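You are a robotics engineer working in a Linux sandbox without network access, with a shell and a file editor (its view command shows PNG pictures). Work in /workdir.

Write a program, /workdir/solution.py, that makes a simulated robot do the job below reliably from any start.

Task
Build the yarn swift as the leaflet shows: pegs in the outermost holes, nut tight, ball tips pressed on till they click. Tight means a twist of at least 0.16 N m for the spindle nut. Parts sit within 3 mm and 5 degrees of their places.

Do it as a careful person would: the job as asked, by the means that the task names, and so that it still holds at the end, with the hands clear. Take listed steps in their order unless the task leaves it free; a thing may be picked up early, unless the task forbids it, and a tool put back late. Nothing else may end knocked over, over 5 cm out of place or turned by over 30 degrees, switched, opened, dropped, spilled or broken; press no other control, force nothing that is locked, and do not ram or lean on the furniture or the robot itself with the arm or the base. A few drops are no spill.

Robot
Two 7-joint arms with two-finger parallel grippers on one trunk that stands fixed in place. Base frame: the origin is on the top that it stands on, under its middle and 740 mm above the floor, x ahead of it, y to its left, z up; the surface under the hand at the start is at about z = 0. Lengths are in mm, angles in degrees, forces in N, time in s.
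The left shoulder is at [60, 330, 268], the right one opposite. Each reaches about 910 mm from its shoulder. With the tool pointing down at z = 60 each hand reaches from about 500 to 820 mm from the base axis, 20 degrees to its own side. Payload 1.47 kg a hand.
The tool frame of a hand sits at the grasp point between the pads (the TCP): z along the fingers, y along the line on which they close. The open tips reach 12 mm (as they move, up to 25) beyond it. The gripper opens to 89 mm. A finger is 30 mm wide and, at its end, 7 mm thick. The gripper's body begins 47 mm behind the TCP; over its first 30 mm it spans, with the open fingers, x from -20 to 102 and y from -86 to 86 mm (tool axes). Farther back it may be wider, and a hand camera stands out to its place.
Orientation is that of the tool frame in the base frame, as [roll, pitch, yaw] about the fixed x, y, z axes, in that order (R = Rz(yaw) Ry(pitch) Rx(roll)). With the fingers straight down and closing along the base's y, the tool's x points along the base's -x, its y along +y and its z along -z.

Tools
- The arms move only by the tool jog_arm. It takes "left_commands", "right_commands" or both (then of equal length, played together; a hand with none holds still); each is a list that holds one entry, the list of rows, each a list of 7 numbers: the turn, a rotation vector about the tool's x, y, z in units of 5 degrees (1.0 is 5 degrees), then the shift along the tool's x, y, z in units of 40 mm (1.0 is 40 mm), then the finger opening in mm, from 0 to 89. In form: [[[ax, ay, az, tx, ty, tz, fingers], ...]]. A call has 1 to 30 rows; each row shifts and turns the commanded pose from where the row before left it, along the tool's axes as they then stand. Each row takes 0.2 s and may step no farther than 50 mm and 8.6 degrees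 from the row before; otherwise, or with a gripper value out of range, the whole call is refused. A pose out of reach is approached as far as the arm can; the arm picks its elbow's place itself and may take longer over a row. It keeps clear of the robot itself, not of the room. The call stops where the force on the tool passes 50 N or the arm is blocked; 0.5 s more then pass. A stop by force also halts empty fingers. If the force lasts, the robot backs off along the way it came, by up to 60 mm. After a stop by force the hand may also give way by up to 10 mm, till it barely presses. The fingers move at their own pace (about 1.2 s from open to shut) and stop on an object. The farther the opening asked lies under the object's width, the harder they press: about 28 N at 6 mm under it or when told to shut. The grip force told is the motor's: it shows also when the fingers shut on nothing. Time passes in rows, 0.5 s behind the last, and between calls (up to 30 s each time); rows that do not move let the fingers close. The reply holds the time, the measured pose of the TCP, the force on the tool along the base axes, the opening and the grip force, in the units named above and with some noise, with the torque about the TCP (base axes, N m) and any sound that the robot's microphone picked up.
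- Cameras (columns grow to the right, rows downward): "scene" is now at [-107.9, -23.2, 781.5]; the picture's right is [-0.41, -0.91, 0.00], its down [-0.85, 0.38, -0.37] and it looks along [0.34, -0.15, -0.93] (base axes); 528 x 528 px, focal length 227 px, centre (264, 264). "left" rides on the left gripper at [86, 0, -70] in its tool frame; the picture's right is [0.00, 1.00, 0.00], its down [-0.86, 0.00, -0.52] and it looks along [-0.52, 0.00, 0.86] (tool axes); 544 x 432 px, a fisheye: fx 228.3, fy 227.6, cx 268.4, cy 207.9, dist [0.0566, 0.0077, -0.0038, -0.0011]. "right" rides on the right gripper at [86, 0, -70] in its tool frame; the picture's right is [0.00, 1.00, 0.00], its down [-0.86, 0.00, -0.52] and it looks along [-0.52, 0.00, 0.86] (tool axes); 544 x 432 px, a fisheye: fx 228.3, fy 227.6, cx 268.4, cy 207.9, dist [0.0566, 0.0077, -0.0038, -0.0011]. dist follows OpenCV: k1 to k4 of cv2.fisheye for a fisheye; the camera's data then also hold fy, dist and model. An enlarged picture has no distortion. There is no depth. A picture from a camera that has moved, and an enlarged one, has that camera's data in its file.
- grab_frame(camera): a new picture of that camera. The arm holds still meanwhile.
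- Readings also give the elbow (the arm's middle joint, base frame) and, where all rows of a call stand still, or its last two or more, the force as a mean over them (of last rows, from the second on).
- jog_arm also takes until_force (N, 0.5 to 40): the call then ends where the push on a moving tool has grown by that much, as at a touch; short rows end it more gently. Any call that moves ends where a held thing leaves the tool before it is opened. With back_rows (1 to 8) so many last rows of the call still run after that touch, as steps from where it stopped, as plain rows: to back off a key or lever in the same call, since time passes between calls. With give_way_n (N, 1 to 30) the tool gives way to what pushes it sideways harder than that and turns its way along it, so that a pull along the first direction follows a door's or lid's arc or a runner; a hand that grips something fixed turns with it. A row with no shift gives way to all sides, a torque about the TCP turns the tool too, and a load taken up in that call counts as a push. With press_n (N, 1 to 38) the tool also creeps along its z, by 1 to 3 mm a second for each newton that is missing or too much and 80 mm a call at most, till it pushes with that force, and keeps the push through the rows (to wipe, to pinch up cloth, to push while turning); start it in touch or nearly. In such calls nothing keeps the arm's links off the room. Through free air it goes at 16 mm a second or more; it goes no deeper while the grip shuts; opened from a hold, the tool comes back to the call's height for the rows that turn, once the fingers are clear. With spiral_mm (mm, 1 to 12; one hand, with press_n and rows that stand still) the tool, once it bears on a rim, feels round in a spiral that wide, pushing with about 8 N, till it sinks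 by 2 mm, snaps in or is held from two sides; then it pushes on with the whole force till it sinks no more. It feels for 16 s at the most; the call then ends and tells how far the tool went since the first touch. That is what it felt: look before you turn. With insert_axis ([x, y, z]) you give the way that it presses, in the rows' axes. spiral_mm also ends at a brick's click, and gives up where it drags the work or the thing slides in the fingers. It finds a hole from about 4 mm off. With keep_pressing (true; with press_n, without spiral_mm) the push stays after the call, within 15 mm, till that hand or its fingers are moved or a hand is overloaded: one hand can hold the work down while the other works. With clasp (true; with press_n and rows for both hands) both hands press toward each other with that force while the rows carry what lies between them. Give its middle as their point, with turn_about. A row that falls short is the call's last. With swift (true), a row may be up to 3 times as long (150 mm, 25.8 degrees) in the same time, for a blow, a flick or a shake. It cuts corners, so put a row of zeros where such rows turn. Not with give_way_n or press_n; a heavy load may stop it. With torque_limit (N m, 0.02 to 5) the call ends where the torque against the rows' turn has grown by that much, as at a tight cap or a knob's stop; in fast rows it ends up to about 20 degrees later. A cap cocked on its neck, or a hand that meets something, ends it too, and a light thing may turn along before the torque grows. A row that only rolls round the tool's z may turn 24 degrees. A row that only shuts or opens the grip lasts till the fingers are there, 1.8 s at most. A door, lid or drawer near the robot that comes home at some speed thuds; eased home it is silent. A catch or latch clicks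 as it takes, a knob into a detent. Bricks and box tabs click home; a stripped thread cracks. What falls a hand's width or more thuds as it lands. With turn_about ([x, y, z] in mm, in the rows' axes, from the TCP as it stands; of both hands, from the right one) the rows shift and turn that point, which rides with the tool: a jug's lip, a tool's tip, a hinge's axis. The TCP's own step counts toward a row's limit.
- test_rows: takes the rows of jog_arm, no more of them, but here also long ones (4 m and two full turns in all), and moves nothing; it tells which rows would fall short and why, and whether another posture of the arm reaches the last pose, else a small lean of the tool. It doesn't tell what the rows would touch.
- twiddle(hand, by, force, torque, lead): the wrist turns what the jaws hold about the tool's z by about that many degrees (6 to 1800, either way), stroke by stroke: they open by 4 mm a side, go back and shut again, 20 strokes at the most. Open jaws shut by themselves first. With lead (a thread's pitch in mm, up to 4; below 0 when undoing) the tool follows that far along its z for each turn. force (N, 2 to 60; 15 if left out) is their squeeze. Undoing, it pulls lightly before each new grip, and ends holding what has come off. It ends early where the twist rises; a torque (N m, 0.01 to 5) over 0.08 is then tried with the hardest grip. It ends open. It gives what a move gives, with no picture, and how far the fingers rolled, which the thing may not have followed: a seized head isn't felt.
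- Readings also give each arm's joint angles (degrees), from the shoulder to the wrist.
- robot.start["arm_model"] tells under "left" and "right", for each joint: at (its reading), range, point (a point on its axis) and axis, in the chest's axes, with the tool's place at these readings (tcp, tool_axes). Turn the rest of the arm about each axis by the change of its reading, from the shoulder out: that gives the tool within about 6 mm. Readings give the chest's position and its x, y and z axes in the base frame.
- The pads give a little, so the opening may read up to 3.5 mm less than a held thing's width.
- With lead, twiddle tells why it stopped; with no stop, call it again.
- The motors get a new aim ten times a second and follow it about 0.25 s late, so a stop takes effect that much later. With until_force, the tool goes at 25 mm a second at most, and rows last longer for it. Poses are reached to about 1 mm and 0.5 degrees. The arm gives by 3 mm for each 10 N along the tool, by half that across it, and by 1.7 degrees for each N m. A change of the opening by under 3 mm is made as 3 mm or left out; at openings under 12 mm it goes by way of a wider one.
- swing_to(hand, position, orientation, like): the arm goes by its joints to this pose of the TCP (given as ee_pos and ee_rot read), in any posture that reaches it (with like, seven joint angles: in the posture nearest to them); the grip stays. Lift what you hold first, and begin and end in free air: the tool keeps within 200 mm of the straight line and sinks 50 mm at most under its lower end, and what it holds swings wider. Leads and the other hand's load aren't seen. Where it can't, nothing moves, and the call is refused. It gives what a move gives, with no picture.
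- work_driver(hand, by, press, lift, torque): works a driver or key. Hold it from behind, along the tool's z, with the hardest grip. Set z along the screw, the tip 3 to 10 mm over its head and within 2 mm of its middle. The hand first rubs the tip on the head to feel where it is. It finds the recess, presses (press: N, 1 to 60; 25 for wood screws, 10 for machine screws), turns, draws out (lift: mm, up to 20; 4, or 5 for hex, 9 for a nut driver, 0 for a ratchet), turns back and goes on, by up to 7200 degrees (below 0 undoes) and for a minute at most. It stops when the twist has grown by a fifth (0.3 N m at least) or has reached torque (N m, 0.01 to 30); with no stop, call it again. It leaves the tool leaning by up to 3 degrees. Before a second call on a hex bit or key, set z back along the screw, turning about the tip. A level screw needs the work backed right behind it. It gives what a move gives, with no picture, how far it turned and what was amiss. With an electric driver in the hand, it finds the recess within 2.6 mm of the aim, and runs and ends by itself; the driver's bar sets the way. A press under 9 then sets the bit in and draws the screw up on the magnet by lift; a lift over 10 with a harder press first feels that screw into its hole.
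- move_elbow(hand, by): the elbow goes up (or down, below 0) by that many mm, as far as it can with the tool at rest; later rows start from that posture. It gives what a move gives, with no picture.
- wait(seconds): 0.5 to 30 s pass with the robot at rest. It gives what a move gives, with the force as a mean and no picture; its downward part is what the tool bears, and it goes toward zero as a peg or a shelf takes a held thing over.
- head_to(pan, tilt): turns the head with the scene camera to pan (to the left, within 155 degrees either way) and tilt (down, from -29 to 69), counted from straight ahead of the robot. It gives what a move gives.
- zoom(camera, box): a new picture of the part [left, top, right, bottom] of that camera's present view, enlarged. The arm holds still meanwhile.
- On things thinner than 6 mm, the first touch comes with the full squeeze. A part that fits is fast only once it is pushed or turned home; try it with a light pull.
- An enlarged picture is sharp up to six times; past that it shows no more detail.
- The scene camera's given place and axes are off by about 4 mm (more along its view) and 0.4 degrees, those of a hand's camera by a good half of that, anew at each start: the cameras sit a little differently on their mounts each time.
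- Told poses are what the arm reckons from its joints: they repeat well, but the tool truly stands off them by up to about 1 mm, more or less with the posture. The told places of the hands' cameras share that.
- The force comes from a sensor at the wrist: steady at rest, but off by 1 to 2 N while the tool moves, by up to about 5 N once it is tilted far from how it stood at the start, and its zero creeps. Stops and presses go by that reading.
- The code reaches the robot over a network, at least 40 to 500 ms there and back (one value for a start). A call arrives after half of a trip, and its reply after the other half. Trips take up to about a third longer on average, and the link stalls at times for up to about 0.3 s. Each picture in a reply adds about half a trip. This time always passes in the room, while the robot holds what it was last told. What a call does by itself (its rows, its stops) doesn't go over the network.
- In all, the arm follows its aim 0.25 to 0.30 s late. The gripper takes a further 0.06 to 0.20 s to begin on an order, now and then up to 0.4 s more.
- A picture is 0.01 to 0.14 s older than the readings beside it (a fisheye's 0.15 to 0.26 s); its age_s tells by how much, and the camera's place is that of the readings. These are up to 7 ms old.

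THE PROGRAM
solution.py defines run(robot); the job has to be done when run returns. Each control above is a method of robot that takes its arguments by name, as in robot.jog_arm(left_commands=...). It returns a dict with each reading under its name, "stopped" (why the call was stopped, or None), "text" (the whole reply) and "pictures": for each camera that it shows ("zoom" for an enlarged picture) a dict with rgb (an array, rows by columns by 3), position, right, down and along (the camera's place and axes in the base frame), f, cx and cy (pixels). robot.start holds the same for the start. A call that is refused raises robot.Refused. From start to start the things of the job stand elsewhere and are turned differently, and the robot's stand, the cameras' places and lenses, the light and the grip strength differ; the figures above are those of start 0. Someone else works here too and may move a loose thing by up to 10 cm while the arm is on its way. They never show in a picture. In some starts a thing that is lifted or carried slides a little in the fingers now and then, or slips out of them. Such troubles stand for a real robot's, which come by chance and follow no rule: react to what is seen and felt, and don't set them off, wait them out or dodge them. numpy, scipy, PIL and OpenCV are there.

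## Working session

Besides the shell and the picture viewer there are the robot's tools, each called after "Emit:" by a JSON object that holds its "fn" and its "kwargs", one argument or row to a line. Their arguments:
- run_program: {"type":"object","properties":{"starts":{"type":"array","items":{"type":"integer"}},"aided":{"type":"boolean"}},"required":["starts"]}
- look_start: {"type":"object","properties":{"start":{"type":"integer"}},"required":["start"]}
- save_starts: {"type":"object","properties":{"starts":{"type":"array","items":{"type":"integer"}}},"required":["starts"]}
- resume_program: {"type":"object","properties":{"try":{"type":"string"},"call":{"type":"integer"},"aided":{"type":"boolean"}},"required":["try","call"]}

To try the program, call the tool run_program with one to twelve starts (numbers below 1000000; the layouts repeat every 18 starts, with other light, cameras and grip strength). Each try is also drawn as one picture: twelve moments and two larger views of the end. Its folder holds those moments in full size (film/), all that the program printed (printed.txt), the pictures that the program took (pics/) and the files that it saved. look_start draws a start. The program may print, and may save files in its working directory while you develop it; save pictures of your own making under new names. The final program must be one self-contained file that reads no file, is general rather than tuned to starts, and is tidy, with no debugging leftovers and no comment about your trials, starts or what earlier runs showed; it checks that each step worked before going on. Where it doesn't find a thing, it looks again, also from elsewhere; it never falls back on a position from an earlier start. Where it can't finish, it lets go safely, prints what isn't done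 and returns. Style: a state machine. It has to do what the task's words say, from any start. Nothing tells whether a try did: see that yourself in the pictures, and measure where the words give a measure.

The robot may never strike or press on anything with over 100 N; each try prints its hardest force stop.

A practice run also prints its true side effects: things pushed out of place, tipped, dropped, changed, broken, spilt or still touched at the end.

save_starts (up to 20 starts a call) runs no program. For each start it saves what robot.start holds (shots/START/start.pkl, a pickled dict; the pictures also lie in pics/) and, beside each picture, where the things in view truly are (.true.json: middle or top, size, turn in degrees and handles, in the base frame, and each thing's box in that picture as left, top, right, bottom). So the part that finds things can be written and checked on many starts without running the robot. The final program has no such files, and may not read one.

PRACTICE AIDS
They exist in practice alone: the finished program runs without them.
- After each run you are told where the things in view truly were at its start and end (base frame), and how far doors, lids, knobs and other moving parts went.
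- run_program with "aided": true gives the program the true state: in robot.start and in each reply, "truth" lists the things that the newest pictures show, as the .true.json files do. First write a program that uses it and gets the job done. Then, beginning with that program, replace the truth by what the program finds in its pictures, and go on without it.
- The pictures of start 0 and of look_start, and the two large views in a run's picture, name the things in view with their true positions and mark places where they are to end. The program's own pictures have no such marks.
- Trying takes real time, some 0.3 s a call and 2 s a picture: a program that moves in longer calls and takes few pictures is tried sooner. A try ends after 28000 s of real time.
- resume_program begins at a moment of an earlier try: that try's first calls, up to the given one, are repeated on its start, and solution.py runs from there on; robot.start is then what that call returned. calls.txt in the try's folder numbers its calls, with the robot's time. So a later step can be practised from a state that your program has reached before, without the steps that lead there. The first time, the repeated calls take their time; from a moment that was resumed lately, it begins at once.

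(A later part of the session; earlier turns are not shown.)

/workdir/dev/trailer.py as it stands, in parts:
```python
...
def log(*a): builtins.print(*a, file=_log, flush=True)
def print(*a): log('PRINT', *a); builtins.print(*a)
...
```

```bash
cd /workdir && cut -c1-170 runs/043_start99/log.txt | sed -n 1,100p
```

```text
STATE press_home call 493 built 12 ball
  494 893s jog_a l 2  [435.7 467.2 206.1] [-179.9    0.2   44.1] F [-0.1 -0.8 -0.2] T [11 -3 -1] w 39.9 0.1
  495 895s jog_a l 4  [435.9 467.2 251.7] [180.    0.1  44.1] F [ 0.1 -0.8 -0.1] T [11  0 -2] w 39.9 0.1
  496 896s jog_a l 2  [436.  467.2 251.8] [-179.9    0.1   44.1] F [ 0.  -0.9 -0.4] T [12 -2 -2] w 0.0 21.8
  497 897s jog_a l 1  [435.7 467.3 246.6] [-179.9    0.2   44.1] F [-0.2 -0.9 -0.1] T [13 -6 -2] w 0.0 21.8
  498 898s jog_a l 2  [436.1 467.4 238.6] [-179.9    0.2   44.1] F [-0.1 -0.8 -0.1] T [11 -4 -1] w 0.0 21.7
  499 899s jog_a l 1  [435.7 467.1 246.3] [-179.9    0.2   44.1] F [-0.3 -0.8 -0.2] T [11 -6 -2] w 0.0 21.4
  500 900s jog_a l 2  [435.5 467.  238. ] [-179.9    0.2   44.1] F [ 0.1 -0.7  0. ] T [10  0 -1] w 0.0 21.7
  501 902s jog_a l 7  [436.  467.1 231.8] [-179.9    0.1   44.1] F [ 0.  -0.9  0. ] T [13 -2 -2] w 0.0 21.6
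  502 905s jog_a l 10  [443.8 475.5 217.1] [179.9   4.4  44.1] F [ 0.2 -0.5  0.3] T [ 9 -4 -2] w 0.0 22.0
     push F 0.3 h 8.3 [-1.1 -1.4] 
  503 906s jog_a l 2  [446.  477.5 213.7] [-180.     4.8   44.1] F [ 0.3 -0.1  2.9] T [ 3 -3 -1] w 0.0 22.2
     push F 2.9 h 6.1 [0.7 0.3] 
  504 908s jog_a l 2  [446.5 478.1 211.6] [179.9   5.   44.1] F [ 0.7 -0.6  4.7] T [13  0 -1] w 0.0 21.9
     push F 4.7 h 4.8 [1.  0.6] 
  505 909s jog_a l 2  [447.  478.4 210.1] [179.9   5.2  44.1] F [ 0.3 -0.3  6.7] T [13 -7 -1] w 0.0 22.3
     push F 6.7 h 4.1 [1.1 0.6] 
  506 910s jog_a l 2  [447.3 478.9 208.5] [179.8   5.   44.1] F [0.8 0.2 9.4] T [12 -3 -1] w 0.0 22.2
     push F 9.4 h 3.5 [1.  0.6] 
  507 911s jog_a l 2  [448.  479.1 207. ] [179.8   5.3  44.2] F [ 1.2  0.8 12.9] T [12 -5 -2] w 0.0 22.5
     push F 12.9 h 3.4 [1.  0.1] 
  508 912s jog_a l 2  [449.1 479.6 205.6] [179.6   5.5  44.2] F [ 1.4  0.5 15.2] T [15 -1 -2] w 0.0 22.3
     push F 15.2 h 2.9 [1.7 0.2] 
  509 913s jog_a l 2  [449.3 480.4 204.4] [179.5   5.4  44.3] F [ 1.5  1.  17.9] T [13 -4  0] w 0.0 21.7
     push F 17.9 h 2.8 [1.4 0.6] 
  510 914s jog_a l 2  [449.1 481.3 203.7] [179.4   5.8  44.4] F [ 1.9  1.  19.5] T [15 -5  0] w 0.0 22.4
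     push F 19.5 h 2.8 [1.  1.2] 
  511 917s jog_a l 10  [450.  481.1 202.7] [179.3   6.1  44. ] F [ 1.4  0.7 19.4] T [15 -6 -2] w 0.0 22.1
     push F 19.4 h 1.8 [2.  1.1] rock
  512 918s jog_a l 2  [449.2 481.3 201.7] [179.2   6.   44. ] F [ 2.2  1.8 20.7] T [14 -4 -2] w 0.0 22.3
     push F 20.7 h 1.2 [1.  1.1] 
  513 919s jog_a l 2  [448.7 481.3 200.4] [179.2   5.9  44. ] F [ 2.2  1.5 23.4] T [21 -7 -2] w 0.0 21.6
     push F 23.4 h 0.9 [0.  0.6] 
  514 920s jog_a l 2  [450.3 481.2 199.2] [179.5   6.3  44.2] F [ 2.9  2.2 24.9] T [18 -2 -4] w 0.0 22.0
     push F 24.9 h 0.4 [1.4 0.3] 
  515 921s jog_a l 2  [449.8 481.6 198.3] [179.5   6.3  44.3] F [ 3.3  2.1 26.4] T [15 -2 -2] w 0.0 21.9
     push F 26.4 h 0.0 [0.7 0.5] 
  516 924s jog_a l 10  [450.4 481.4 197.8] [179.5   6.2  44.3] F [ 3.6  2.6 26.4] T [14 -2 -2] w 0.0 21.9
     push F 26.4 h -0.4 [1.3 0.3] rock
  517 925s jog_a l 2  [450.7 481.6 197. ] [179.5   6.1  44.3] F [ 4.   2.7 28.3] T [19  5 -3] w 0.0 21.7
     push F 28.3 h -0.5 [1.3 0.2] 
  518 926s jog_a l 2  [450.9 482.4 195.8] [179.2   6.3  44.4] F [ 4.2  3.3 30.7] T [20 -5 -4] w 0.0 21.8
     push F 30.7 h -0.7 [1.1 0.6] 
  519 928s jog_a l 2  [450.8 483.  194.5] [179.    6.5  44.2] F [ 4.5  3.6 33.2] T [ 19 -11  -6] w 0.0 22.1
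     push F 33.2 h -1.0 [0.6 0.8] 
  520 929s jog_a l 2  [451.5 483.1 193.6] [179.    6.4  44.3] F [ 4.2  3.6 34.3] T [ 17 -11  -3] w 0.0 22.0
     push F 34.3 h -1.4 [1.2 0.8] 
  521 931s jog_a l 10  [451.9 483.1 193.3] [179.    6.4  44.2] F [ 4.6  3.5 34.6] T [14 -6 -3] w 0.0 22.2
     push F 34.6 h -1.6 [1.6 0.7] rock
  522 932s jog_a l 2  [451.9 482.8 192.6] [179.    6.2  44.2] F [ 5.1  4.  36.3] T [16 -5 -4] w 0.0 21.6
     push F 36.3 h -1.7 [1.3 0.2] 
  523 934s jog_a l 2  [451.7 483.7 191.2] [179.1   6.6  43.9] F [ 6.   5.  38.3] T [11 -7 -4] w 0.0 22.4
     push F 38.3 h -2.3 [0.8 0.8] 
  524 935s jog_a l 2  [452.7 484.  189.4] [178.7   6.8  44. ] F [ 6.7  5.6 39.9] T [17 -7 -5] w 0.0 22.1
     push F 39.9 h -3.3 [1.7 1. ] 
  525 936s jog_a l 2  [451.6 483.5 187.9] [178.7   6.8  44.1] F [ 6.3  5.8 40.2] T [ 20 -13  -4] w 0.0 22.2
     push F 40.2 h -4.9 [0.7 0.6] 
  526 937s jog_a l 2  [451.2 483.4 186.8] [178.7   6.8  44.1] F [ 6.2  5.8 40.4] T [ 21 -15  -4] w 0.0 22.2
     push F 40.4 h -5.9 [0.4 0.6] 
  527 938s jog_a l 2  [451.  482.8 184.2] [178.7   6.9  44.1] F [ 6.   6.2 38.8] T [ 20 -15  -4] w 0.0 21.9
     push F 38.8 h -9.2 [0.8 0.6] 
  528 939s jog_a l 2  [450.3 482.1 183.4] [178.7   6.7  44.1] F [ 6.5  6.5 39.2] T [ 18 -18  -3] w 0.0 21.6
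     push F 39.2 h -10.0 [ 0.1 -0.1] 
  529 940s jog_a l 2  [450.4 482.4 182.5] [178.6   6.6  44.1] F [ 7.3  6.4 40.2] T [ 19 -15  -3] w 0.0 21.7
     push F 40.2 h -10.5 [0.2 0.1] 
  530 941s jog_a l 2  [449.3 482.6 178.9] [178.6   7.1  44.2] F [ 5.4  7.1 38. ] T [  1 -18   0] w 0.0 22.0 heard: snap
     push F 38.0 h -14.9 [-0.1  1.2] 
  531 942s jog_a l 2  [449.3 481.2 178.7] [178.5   7.   44.2] F [ 6.2  6.5 38.7] T [  3 -15   1] w 0.0 22.0
     push F 38.7 h -15.0 [-0.2 -0.3] 
  532 944s jog_a l 2  [450.5 481.8 177.4] [178.4   6.9  44.2] F [ 7.2  6.5 40.8] T [ -1 -14   2] w 0.0 22.0
     push F 40.8 h -15.3 [0.7 0. ] 
  533 945s jog_a l 2  [450.5 481.5 176.7] [178.3   6.8  44.2] F [ 8.   6.8 42.4] T [  1 -13   4] w 0.0 21.6
     push F 42.4 h -15.5 [ 0.5 -0.5] 
  534 948s jog_a l 12  [435.6 467.5 210.1] [179.8   0.1  44.2] F [ 0.5 -0.6  1.2] T [15 -1  0] w 0.0 22.1
  535 949s jog_a l 3  [435.4 466.7 240.8] [179.8   0.1  44.2] F [-0.1 -0.6  0.1] T [ 7 -3 -1] w 0.0 22.1
STATE check call 535 built 12 ball
  536 951s jog_a l 2  [435.3 466.8 240.7] [179.8   0.1  44.2] F [ 0.1 -0.7  0.2] T [ 9  1 -1] w 39.9 0.1
  537 952s jog_a l 1  [435.1 466.8 251.5] [179.8   0.1  44.2] F [ 0.2 -1.1 -0.1] T [15  1 -2] w 39.9 0.1
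  fit 1 check sup 0.97 n 65 at [432.6 457.9 177.5] d [-8.4 -4.7  0. ] [0. 0. 0.]
```

```bash
cd /workdir && sed -n 325,420p runs/042_start99/log.txt | cut -c1-160; sed -n 665,712p runs/042_start99/log.txt | cut -c1-160
```

```text
STATE choose call 236 built 8 nut
STATE approach call 236 built 8 peg
  237 536s swing l   [272.1  76.1 161.8] [-179.9    0.   -25.8] F [-0.2 -0.4 -0.1] T [ 6 -5 -1] w 69.9 0.1
  238 538s jog_a l 2  [272.   75.9 161.7] [-180.     0.   -25.8] F [-0.3 -0.5 -0.1] T [ 7 -6 -1] w 27.9 0.0
  fit 64 fitted sup 0.92 n 224 at [275.9  77.   22. ] d [-3.6 -1.6  0. ] [0. 0. 0.]
STATE pick call 239 built 8 peg
  240 540s jog_a l 1  [276.3  77.5 161.7] [-180.     0.   -25.8] F [-0.4 -0.9 -0.5] T [13 -7 -1] w 27.9 0.0
  241 543s jog_a l 12 {'until_force': 8} [276.3  77.3 101.6] [-180.     0.   -25.8] F [-0.5 -1.1 -0.3] T [ 15 -10  -1] w 27.9 0.0
  242 544s jog_a l 1  [276.   77.4 103.5] [-180.    -0.1  -25.8] F [-0.4 -0.5 -0.4] T [ 7 -9 -1] w 27.9 0.0
  243 545s jog_a l 2  [276.4  77.3  96.3] [-180.     0.   -25.8] F [-0.6 -0.5 -0.3] T [  6 -11  -1] w 27.9 0.0
  244 546s jog_a l 3  [275.8  77.5  91.4] [-180.     0.   -25.8] F [-0.3 -0.7 -0.4] T [ 9 -7 -2] w 27.9 0.1
  245 548s jog_a l 2  [275.8  77.5  91.3] [-180.     0.   -25.8] F [-0.2 -0.4 -0.3] T [ 7 -6 -2] w 14.1 27.5
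  fit 65 measure_load sup 0.81 n 194 at [276.3  76.8  22. ] d [ 0.4 -0.4  0. ] [0. 0. 0.]
  247 550s jog_a l 4  [276.2  77.3 102.2] [-180.     0.   -25.8] F [-0.4 -0.6 -0.8] T [ 8 -7 -1] w 14.1 28.0
  248 552s jog_a l 11  [275.8  77.1 162.8] [-180.    -0.1  -25.8] F [-0.8 -0.6 -0.9] T [  8 -14  -2] w 14.1 28.0
STATE bring call 248 built 8 peg
  249 554s swing l   [388.3 244.3 290.9] [179.7  -0.1   9.9] F [-0.4 -0.8 -0.7] T [11 -7 -1] w 14.1 28.3
  250 556s swing l   [436.9 467.5 218.2] [-180.     0.2   45.4] F [-0.7 -0.7 -0.6] T [  9 -12  -1] w 14.1 27.4
  fit 66 measure_load sup 0.81 n 191 at [437.2 467.2 149.1] d [-0.5 -0.1  0.2] [-0.   0.5  0. ]
  fit 67 locate sup 0.93 n 85 at [435.4 469.5  88. ] d [0.2 1.7 0. ] [0.  0.  0.3]
  fit 68 locate sup 1.00 n 25 at [435.4 469.5  88. ] d [ 0. -0.  0.] [0. 0. 0.]
STATE push_in call 252 built 8 peg
  253 559s jog_a l 2  [434.6 469.7 184.4] [179.8  -0.6  45.4] F [-0.5 -0.6 -0.4] T [ 7 -9 -1] w 14.1 28.0
  254 560s jog_a l 2  [434.4 469.7 176.3] [179.8  -0.6  45.4] F [-0.3 -0.6 -0.6] T [ 8 -6 -1] w 14.1 28.1
  255 561s jog_a l 1  [434.7 468.7 183.8] [179.8  -0.6  45.4] F [-0.6 -0.5 -0.9] T [  7 -11  -2] w 14.1 27.9
  256 562s jog_a l 2  [434.9 468.8 176.2] [179.8  -0.6  45.4] F [-0.6 -0.5 -0.2] T [  6 -11  -1] w 14.1 28.1
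  257 563s jog_a l 1  [434.9 469.4 184.3] [179.8  -0.6  45.4] F [-0.5 -0.9 -0.5] T [12 -9 -1] w 14.1 28.2
  258 564s jog_a l 2  [434.7 469.1 176. ] [179.8  -0.6  45.4] F [-0.5 -0.8 -0.7] T [ 11 -10  -1] w 14.1 27.3
  259 567s jog_a l 7  [434.8 469.4 169.7] [179.9  -0.6  45.4] F [-0.2 -0.4 -0.3] T [ 6 -6 -1] w 14.1 27.7
  260 569s jog_a l 10  [439.4 474.5 155.5] [179.7   3.6  45.4] F [-0.4 -1.  -0.1] T [ 16 -10  -2] w 14.1 27.8
     push F 0.2 h 15.3 [-0.8 -0.7] 
  261 570s jog_a l 2  [440.9 474.8 151.2] [180.    4.7  45.4] F [-0.9 -1.1  2. ] T [ 5 -3 -2] w 14.1 27.6
     push F 2.3 h 11.9 [ 0.7 -0.4] 
  262 572s jog_a l 2  [440.6 475.4 148.8] [179.9   4.8  45.4] F [-1.2 -0.9  2.9] T [-4 -4 -1] w 14.1 27.8
     push F 3.2 h 9.8 [0.4 0.2] 
  263 573s jog_a l 2  [440.9 475.1 146.6] [179.9   4.9  45.4] F [-1.4 -1.3  3.9] T [-3  1 -3] w 14.1 27.9
     push F 4.2 h 8.0 [ 0.7 -0.1] 
  264 574s jog_a l 2  [440.6 475.1 144.7] [179.9   4.9  45.4] F [-0.8 -1.   4. ] T [ 1  3 -1] w 14.1 27.7
     push F 4.3 h 6.1 [0.5 0.1] 
  265 575s jog_a l 2  [440.3 475.3 143.3] [179.8   4.8  45.4] F [-0.6 -0.7  4. ] T [ 6 -5 -1] w 14.1 27.9
     push F 4.3 h 4.7 [0.3 0.4] 
  266 576s jog_a l 2  [439.9 475.4 141.6] [179.7   4.9  45.4] F [-0.4 -0.9  4.2] T [ 0  0 -1] w 14.1 28.7
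     push F 4.5 h 3.1 [0.  0.5] 
  267 579s jog_a l 12  [434.6 469.5 160.6] [179.9  -0.3  45.4] F [-0.6 -0.9 -0.6] T [ 7 -3 -2] w 14.1 28.1
  fit 69 measure_load sup 0.84 n 169 at [435.5 469.9  92.1] d [0.3 0.3 0.6] [ 0.  -0.3  0. ]
STATE press_home call 268 built 8 peg
  269 581s jog_a l 2  [434.5 469.6 161. ] [179.9  -0.3  45.4] F [-0.4 -0.5 -0.4] T [ 6 -8 -2] w 25.6 0.0
  270 583s jog_a l 6  [434.5 469.3 237.3] [179.8  -0.3  45.4] F [-0.3 -0.4 -0.6] T [ 6 -7 -2] w 25.6 0.1
  271 584s jog_a l 2  [434.5 469.3 236.9] [179.8  -0.3  45.4] F [-0.2 -0.3 -0.3] T [ 5 -5 -2] w 0.0 23.0
  272 585s jog_a l 1  [435.1 469.7 233.5] [179.9   0.1  45.4] F [ 0.  -0.4 -0.7] T [ 4 -3 -2] w 0.0 23.2
  273 586s jog_a l 2  [435.1 469.9 225.1] [179.9   0.2  45.4] F [-0.5 -0.3 -0.2] T [ 5 -9 -1] w 0.0 22.7
  274 587s jog_a l 1  [436.  469.  232.7] [179.9   0.1  45.4] F [-0.6 -0.6 -0.8] T [  8 -11  -2] w 0.0 23.1
  275 588s jog_a l 2  [435.4 469.6 224.7] [179.9   0.2  45.4] F [-0.7 -0.5 -0.4] T [  7 -12  -2] w 0.0 22.9
  276 591s jog_a l 7  [435.7 469.8 218.1] [179.9   0.1  45.4] F [-0.3 -0.3 -0.3] T [ 4 -7 -2] w 0.0 22.4
  277 593s jog_a l 10  [442.9 477.4 203.3] [179.9   4.3  45.4] F [-0.6 -0.3 -0.3] T [  4 -10  -1] w 0.0 22.5
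     push F 0.0 h 8.5 [-1.1 -1. ] 
  278 594s jog_a l 2  [444.4 478.1 199. ] [-179.9    5.2   45.4] F [-0.5 -0.4  0.9] T [ 4 -9 -1] w 0.0 22.1
     push F 1.2 h 4.8 [ 0.4 -0.3] 
  279 596s jog_a l 2  [445.1 478.4 197.5] [-179.9    5.1   45.4] F [-0.3 -0.2  2.9] T [  7 -10  -1] w 0.0 21.8
     push F 3.2 h 4.1 [ 0.8 -0.3] 
  280 597s jog_a l 2  [444.1 479.2 194.8] [-179.9    5.1   45.4] F [-0.3  0.1  4.1] T [  4 -10  -1] w 0.0 22.3
     push F 4.4 h 1.9 [-0.2  0.4] 
  281 598s jog_a l 2  [445.3 479.4 192.6] [-179.9    5.3   45.5] F [0.3 0.5 5.5] T [ 3 -7  0] w 0.0 21.6
     push F 5.8 h 0.3 [0.8 0.5] 
  282 599s jog_a l 2  [445.6 479.8 191.5] [-179.9    5.2   45.5] F [0.5 0.6 8.2] T [ 7 -8  0] w 0.0 21.8
     push F 8.5 h 0.2 [0.7 0.5] 
  283 600s jog_a l 2  [446.3 480.4 190.3] [-179.9    5.5   45.6] F [ 1.5  1.5 10.5] T [ 6 -7 -1] w 0.0 21.7
     push F 10.8 h -0.0 [1.  0.7] 
  284 601s jog_a l 2  [447.3 480.8 189. ] [-180.     5.3   45.6] F [ 1.7  1.8 13.6] T [ 7 -6 -1] w 0.0 22.3
     push F 13.9 h -0.1 [1.5 0.6] 
  285 602s jog_a l 2  [448.  481.9 187.2] [179.3   5.5  45.6] F [ 2.3  2.6 16.9] T [ 3 -2 -5] w 0.0 21.4
     push F 17.2 h -0.5 [1.8 1.2] 
  286 603s jog_a l 2  [448.2 481.8 186.3] [179.7   5.7  45.4] F [ 3.1  3.5 18.4] T [ 8 -4 -8] w 0.0 21.6
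     push F 18.7 h -0.8 [1.8 0.9] 
  287 606s jog_a l 12  [435.2 469.7 211.2] [-180.     0.1   45.5] F [-0.3 -0.4  0. ] T [ 6 -7 -3] w 0.0 22.5
  288 608s jog_a l 3  [435.2 469.4 241. ] [-180.     0.1   45.5] F [-0.3 -0.7 -0.5] T [ 9 -7 -3] w 0.0 22.9
STATE check call 288 built 8 peg
  289 609s jog_a l 2  [435.3 469.5 241.1] [-180.     0.1   45.5] F [-0.3 -0.4 -0.4] T [ 5 -6 -3] w 26.0 0.0
  290 610s jog_a l 1  [435.7 469.6 237.6] [-180.     0.1   45.5] F [-0.4 -0.4  0.1] T [ 5 -7 -2] w 26.0 0.1
  fit 70 check sup 0.88 n 68 at [432.4 468.2  88. ] d [-3.1  1.2  0. ] [0. 0. 0.]
STATE tick_off call 291 built 8 peg
STATE choose call 291 built 9 peg
STATE approach call 291 built 9 peg
  292 612s swing l   [392.8 259.4 290.1] [-179.6   -0.1  -12.7] F [-0.1 -0.7 -0.1] T [ 9 -2 -1] w 26.0 0.2
  293 614s swing l   [330.7  66.2 161.6] [-180.     0.3  -70.5] F [-0.3 -0.9  0.4] T [10 -6 -2] w 26.0 0.1
  294 616s jog_a l 2  [330.9  66.3 161.5] [179.9   0.2 -70.5] F [ 0.  -0.4  0. ] T [ 5 -2 -2] w 28.8 0.1
  fit 71 fitted sup 0.95 n 224 at [330.   67.1  22. ] d [ 1.1 -0.3  0. ] [0. 0. 0.]
STATE pick call 295 built 9 peg
  296 617s jog_a l 1  [330.4  67.3 161.3] [179.9   0.2 -70.5] F [-0.2 -0.6 -0.2] T [ 9 -4 -3] w 28.8 0.0
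  297 620s jog_a l 12 {'until_force': 8} [330.3  67.6 101.6] [179.9   0.2 -70.5] F [-0.3 -0.4 -0.1] T [ 5 -6 -3] w 28.8 0.0
  298 621s jog_a l 1  [330.5  67.7 103.9] [179.9   0.1 -70.5] F [-0.1 -0.5  0. ] T [ 6 -4 -1] w 28.8 0.1
  299 622s jog_a l 2  [330.4  67.5  96.3] [179.9   0.2 -70.5] F [ 0.  -0.5 -0.1] T [ 7 -1 -2] w 28.8 0.1
  300 623s jog_a l 3  [330.6  67.5  91.4] [179.9   0.2 -70.5] F [-0.5 -0.5 -0.1] T [ 5 -9 -2] w 28.8 0.0
  301 625s jog_a l 2  [330.7  67.4  91.5] [179.9   0.2 -70.5] F [-0.2 -0.5 -0.2] T [ 7 -5 -2] w 14.1 27.4
  fit 72 measure_load sup 0.88 n 170 at [330.5  67.2  22. ] d [ 0.4 -0.1  0. ] [0. 0. 0.]
  303 627s jog_a l 4  [330.1  67.5 101.4] [179.9   0.1 -70.5] F [-0.2 -0.3 -0.4] T [ 4 -4 -3] w 14.1 27.9
  461 846s jog_a l 2  [156.  470.3 239.4] [179.9   5.7  75.3] F [-0.1 -0.6 -0.3] T [ 9 -4 -2] w 26.0 0.0
  462 847s jog_a l 1  [156.1 470.3 237.3] [179.9   5.7  75.3] F [-0.1 -0.3 -0.2] T [ 4 -3 -1] w 26.0 0.1
  fit 91 check sup 0.85 n 69 at [155.5 464.9  88. ] d [-3.8  0.4  0. ] [0. 0. 0.]
STATE tick_off call 463 built 11 peg
STATE choose call 463 built 12 peg
STATE approach call 463 built 12 ball
  464 850s swing l   [299.9 316.5 290.5] [179.9  15.   47.3] F [-0.2 -0.5 -0.5] T [ 4 -4 -1] w 26.0 0.1
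  465 852s swing l   [ 312.9 -123.5   95.8] [-179.8    0.   -29.9] F [-0.7 -0.9 -0.5] T [ 12 -10  -2] w 26.0 0.1
  466 854s jog_a l 2  [ 313.3 -123.6   96.7] [179.9  -0.1 -29.9] F [-0.1 -0.7  0. ] T [ 9 -3 -1] w 42.0 0.0
  fit 92 fitted sup 0.97 n 64 at [ 311.9 -124.     0. ] d [-1.4 -0.4  0. ] [0. 0. 0.]
STATE pick call 467 built 12 ball
  468 855s jog_a l 1  [ 312.4 -124.5   96.6] [179.9  -0.1 -29.9] F [ 0.  -0.7 -0.2] T [10 -3 -2] w 42.0 0.1
  469 858s jog_a l 12 {'until_force': 8} [ 312.2 -123.8   36.4] [179.9   0.  -29.9] F [ 0.  -0.7 -0.2] T [ 9 -2 -1] w 42.0 0.1
  470 859s jog_a l 1  [ 312.1 -124.1   38.5] [179.9  -0.1 -29.9] F [ 0.  -0.5 -0.4] T [ 6 -2 -2] w 42.0 0.1
  471 860s jog_a l 2  [ 312.2 -124.    30.6] [179.9  -0.1 -29.9] F [-0.1 -0.7 -0.2] T [10 -3 -1] w 42.0 0.1
  472 862s jog_a l 3  [ 312.1 -124.    26.2] [179.9  -0.1 -29.9] F [ 0.  -0.5 -0.2] T [ 7 -2 -1] w 42.0 0.1
  473 863s jog_a l 2  [ 312.  -123.9   26.1] [179.9  -0.1 -29.9] F [-0.1 -0.5  0.1] T [ 9 -4 -1] w 26.0 28.0
  fit 93 measure_load sup 0.93 n 61 at [ 312.  -123.9   -0. ] d [-0.  0.  0.] [0. 0. 0.]
  475 865s jog_a l 4  [ 312.  -123.5   36.4] [179.9   0.  -29.9] F [ 0.  -0.9 -0.5] T [12 -3 -1] w 26.0 27.9
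  476 868s jog_a l 11  [ 312.6 -124.    97.1] [179.9  -0.1 -29.9] F [ 0.  -0.6 -0.2] T [ 7 -1 -1] w 26.0 27.7
STATE bring call 476 built 12 ball
  477 871s swing l   [472.4 175.1 290.3] [179.8   0.    7. ] F [-0.2 -0.6 -0.3] T [ 8 -5 -1] w 25.6 27.9
  478 872s swing l   [435.4 464.7 264. ] [-179.9    0.1   44.2] F [-0.2 -0.6 -0.2] T [ 8 -4 -1] w 25.6 27.8
  fit 94 measure_load sup 0.97 n 59 at [435.4 464.6 239.3] d [ 0.  -0.1  1.4] [0. 0. 0.]
  fit 95 locate sup 0.91 n 69 at [435.3 467.1  88. ] d [1.3 2.  0. ] [0. 0. 0.]
STATE push_in call 480 built 12 ball
  481 874s jog_a l 2  [434.9 466.4 223. ] [-180.     0.1   44.1] F [-0.2 -0.7  0.1] T [ 9 -6 -1] w 25.6 27.8
  482 876s jog_a l 2  [435.3 467.5 215.2] [-180.     0.1   44.1] F [ 0.  -0.3 -0.4] T [ 3 -2  0] w 25.6 27.6
  483 878s jog_a l 4  [435.3 467.4 211.3] [-180.     0.2   44.1] F [ 0.1 -0.6  0.4] T [ 9 -2 -1] w 25.6 28.2
  484 880s jog_a l 10  [442.5 474.8 197.6] [179.8   4.3  44.1] F [-0.3 -0.7 -0.1] T [ 7 -5 -2] w 25.6 28.1
     push F -0.5 h 12.1 [-1.  -0.8] 
  485 882s jog_a l 2  [444.1 475.8 193.4] [179.9   4.9  44.1] F [ 0.2 -0.4  1.7] T [ 9 -3 -2] w 25.6 28.5
     push F 1.3 h 8.7 [0.5 0.1] 
  486 883s jog_a l 2  [444.9 476.  191.6] [179.9   4.9  44. ] F [ 0.4 -0.5  2.8] T [ 9  4 -2] w 25.6 28.0
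     push F 2.4 h 7.4 [1.2 0.2] 
  487 884s jog_a l 2  [443.9 475.6 190.8] [-180.     5.3   44. ] F [ 0.4 -0.1  2.8] T [ 5  1 -2] w 25.6 27.5
     push F 2.4 h 6.5 [ 0.3 -0.2] 
  488 885s jog_a l 2  [443.7 476.1 190.2] [-180.     5.3   44.1] F [0.9 0.1 3.7] T [ 7  2 -2] w 25.6 27.3
     push F 3.3 h 6.3 [-0.1  0.2] 
  489 886s jog_a l 2  [444.5 476.6 189.3] [-180.     5.3   44. ] F [ 0.4 -0.5  4.1] T [11  1 -2] w 25.6 28.5
     push F 3.7 h 5.6 [0.7 0.7] 
  490 887s jog_a l 2  [444.7 476.6 188.9] [-180.     5.2   44. ] F [0.6 0.  4.8] T [10 -2 -2] w 25.6 27.6
     push F 4.4 h 5.5 [0.8 0.6] 
  491 888s jog_a l 2  [444.4 476.3 187.7] [179.9   5.1  44.1] F [1.2 0.4 5.2] T [10 -1 -2] w 25.6 27.6
     push F 4.8 h 4.4 [0.5 0.3] 
  492 891s jog_a l 12  [435.8 466.9 206.3] [-179.9    0.1   44.1] F [ 0.1 -0.5  0.2] T [12 -5 -1] w 25.6 27.5
  fit 96 measure_load sup 0.90 n 59 at [435.7 466.9 182.4] d [0.  0.2 0.7] [0. 0. 0.]
STATE press_home call 493 built 12 ball
```

```bash
cd /workdir && cat > tmp/t.py <<'E'
import glob,re,numpy as np
for name in ('ball','peg','nut'):
  D=[]
  for d in sorted(glob.glob('runs/03[79]_*')+glob.glob('runs/04[02]_*')):
    st=''
    for l in open(d+'/log.txt'):
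        if l.startswith('STATE'): st=l.split()
        m=re.match(r'  fit \d+ check sup ([\d.]+) .* d \[(.*?)\]',l)
        if m and st[-1]==name:
            v=[float(x) for x in m[2].split()]; D.append(v+[float(m[1])])
            if np.hypot(*v[:2])>5: print(d,st,v)
  print(name,len(D)); print(np.percentile(D,[0,5,25,50,75,95,100],axis=0).T.round(2))
E
python3 tmp/t.py; grep -h "mount" runs/042_start99/log.txt | tail -1;  grep -h "locate\|check sup\|STATE push_in" runs/042_start90/log.txt | tail -22
```

```text
runs/042_start90 ['STATE', 'check', 'call', '626', 'built', '13', 'ball'] [-2.0, -5.1, 0.5]
runs/042_start90 ['STATE', 'check', 'call', '660', 'built', '13', 'ball'] [-5.2, -13.2, 0.0]
runs/042_start99 ['STATE', 'check', 'call', '565', 'built', '12', 'ball'] [-8.5, -5.4, 0.0]
ball 98
[[ -8.5   -3.36  -2.48  -1.1   -0.4    0.9    1.4 ]
 [-13.2   -2.6   -0.6    0.65   1.4    2.56   3.2 ]
 [ -0.7    0.     0.     0.     0.     0.     0.5 ]
 [  0.72   0.92   0.96   0.98   1.     1.     1.  ]]
runs/037_start61 ['STATE', 'check', 'call', '485', 'built', '11', 'peg'] [-5.0, 2.3, 0.0]
runs/039_start72 ['STATE', 'check', 'call', '419', 'built', '9', 'peg'] [-3.2, -4.4, 0.0]
runs/042_start91 ['STATE', 'check', 'call', '390', 'built', '9', 'peg'] [-3.2, -4.0, 0.0]
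peg 141
[[-5.   -3.3  -2.3  -1.6  -0.7   0.4   1.6 ]
 [-4.6  -3.6  -1.6   0.5   2.3   3.2   4.  ]
 [ 0.    0.    0.    0.    0.    0.    0.  ]
 [ 0.69  0.79  0.86  0.89  0.93  0.96  0.98]]
runs/037_start63 ['STATE', 'check', 'call', '342', 'built', '7', 'nut'] [-5.7, -3.0, 0.0]
nut 45
[[-5.7  -2.84 -1.   -0.6  -0.1   0.9   1.7 ]
 [-3.   -0.9  -0.3   0.2   0.9   2.46  2.8 ]
 [-8.2   0.    0.    0.    0.    0.    0.  ]
 [ 0.58  0.62  0.69  0.74  0.77  0.82  0.86]]
  mount [ 0.5 -0.3  1.2] [ 0.3 -1.8  5. ] body [297.2 326.1   0. ] -135.27573495765645
  fit 75 check sup 0.78 n 68 at [ 121.8 -130.7   88. ] d [-1.  -4.6  0. ] [0. 0. 0.]
  fit 79 locate sup 0.97 n 115 at [392.1 -48.9  88. ] d [ 1.9 -0.9  0. ] [ 0.   0.  -0.1]
  fit 80 locate sup 1.00 n 25 at [392.1 -48.7  88. ] d [0.1 0.1 0. ] [0. 0. 0.]
STATE push_in call 396 built 10 peg
  fit 82 check sup 0.88 n 68 at [391.4 -50.8  88. ] d [-2. -1.  0.] [0. 0. 0.]
  fit 86 locate sup 0.86 n 90 at [ 198.3 -402.4   88. ] d [1.2 1.5 0. ] [ 0.   0.  -0.2]
  fit 87 locate sup 1.00 n 25 at [ 198.7 -401.7   88. ] d [-0.8  0.   0. ] [0. 0. 0.]
STATE push_in call 454 built 11 peg
  fit 89 check sup 0.95 n 68 at [ 199.9 -398.7   88. ] d [-1.2  3.1  0. ] [0. 0. 0.]
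  fit 145 locate sup 0.95 n 69 at [ 468.9 -321.4   88. ] d [ 1.8 -1.1  0. ] [0. 0. 0.]
STATE push_in call 523 built 12 ball
  fit 147 check sup 1.00 n 64 at [ 465.4 -320.9  177.5] d [-3.3  1.4  0. ] [0. 0. 0.]
  fit 151 locate sup 0.82 n 70 at [ 120.3 -126.9   88. ] d [3.4 2.3 0. ] [0. 0. 0.]
STATE push_in call 577 built 13 ball
  fit 153 check sup 0.84 n 64 at [ 125.5 -128.7  183. ] d [-2.  -5.1  0.5] [0. 0. 0.]
  fit 154 check sup 0.95 n 64 at [ 133.7 -131.7  177.5] d [ -5.2 -13.2   0. ] [0. 0. 0.]
  fit 158 locate sup 0.97 n 70 at [401.7 -57.2  88. ] d [  2.2 -10.1   0. ] [0. 0. 0.]
STATE push_in call 680 built 14 ball
  fit 160 check sup 0.97 n 64 at [401.2 -58.1 177.5] d [-0.2 -1.   0. ] [0. 0. 0.]
  fit 164 locate sup 0.97 n 68 at [ 194.3 -399.7   88. ] d [ 9.9 -0.8  0. ] [0. 0. 0.]
STATE push_in call 735 built 15 ball
  fit 166 check sup 1.00 n 64 at [ 194.3 -398.3  177.5] d [-0.8  1.2  0. ] [0. 0. 0.]
```

```bash
cd /workdir && cat tmp/clicks.py; python3 tmp/clicks.py 036 037 039 040 042 | cut -c1-150
```

```text
import glob,re,sys
for r in sys.argv[1:]:
  for d in sorted(glob.glob(f'runs/{r}_*')):
    t=open(d+'/log.txt').read(); out={}
    for s in re.finditer(r'STATE (push_in|press_home) call \d+ built (\d+).*?(?=STATE)',t,re.S):
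        b=int(s.group(2)); P=re.findall(r'push F (\S+) h (\S+) \[(.*?)\] ?(\w*)',s.group(0))
        if b<12 or not P: continue
        if 'heard' in s.group(0):
            F=max(float(p[0]) for p in P); out.setdefault(b,[]).append('%s%.0f%s'%('g' if s.group(1)=='push_in' else '',F,'r' if P[-1][3] else ''))
        elif s.group(1)=='press_home': out.setdefault(b,[]).append('NO(%s,%s)'%P[-1][:2])
    if out: print(d[5:],' | '.join(' '.join(v) for v in out.values()))
036_start36 8 | 8 | 13 | 8
036_start38 18r | 19r | -0 8 | 18
036_start39 14 | 17 | 8 | 14
036_start42 15 | 10 | 11 | 9
036_start43 19 | 12 | 8 | 14
036_start44 10 | 19r | 16 | 11
036_start49 1 11 | 10 | 18r | 14
036_start50 6 | 9 | 11 | 16
036_start51 19r | 14 | 9 | 10
036_start53 8 | 7 | 16 | 19r
037_start55 12 | 9 | 11 | 8
037_start56 9 | 15 | 20r | 11
037_start57 13 | g8 | 16 | 11
037_start58 15 | 10 | 10 | 12
037_start59 17 | 19r | 16 | 11
037_start61 9 | 15 | 13 | 13
037_start62 15 | 8 | 13 | 13
037_start63 8 | 15 | 10 | 11
040_start82 12 | 10 | 8 | 8
040_start84 18r | 8 | 18r | 9
040_start85 19r | 11 | 13 | 9
040_start86 18r | 16 | 12 | 12
042_start88 12 | 18r | 9 | 12
042_start89 10 | 13 | 16 | 15
042_start90 17 | NO(36.0,-3.4) 34 | 13 | 11
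042_start91 10 | 16 | 12 | 10
042_start92 21 | 12 | 10 | 7
042_start93 14 | 12 | 11 | 8
042_start94 14 | 18r | 18 | 11
042_start95 19r | 17 | 16 | 13
042_start96 17 | 14 | 16 | 14
042_start97 17 | 15 | 13 | 20r
042_start98 15 | 15 | 9 | 9
042_start99 NO(34.8,-1.7) 34r | 12 | 12 | 18
```

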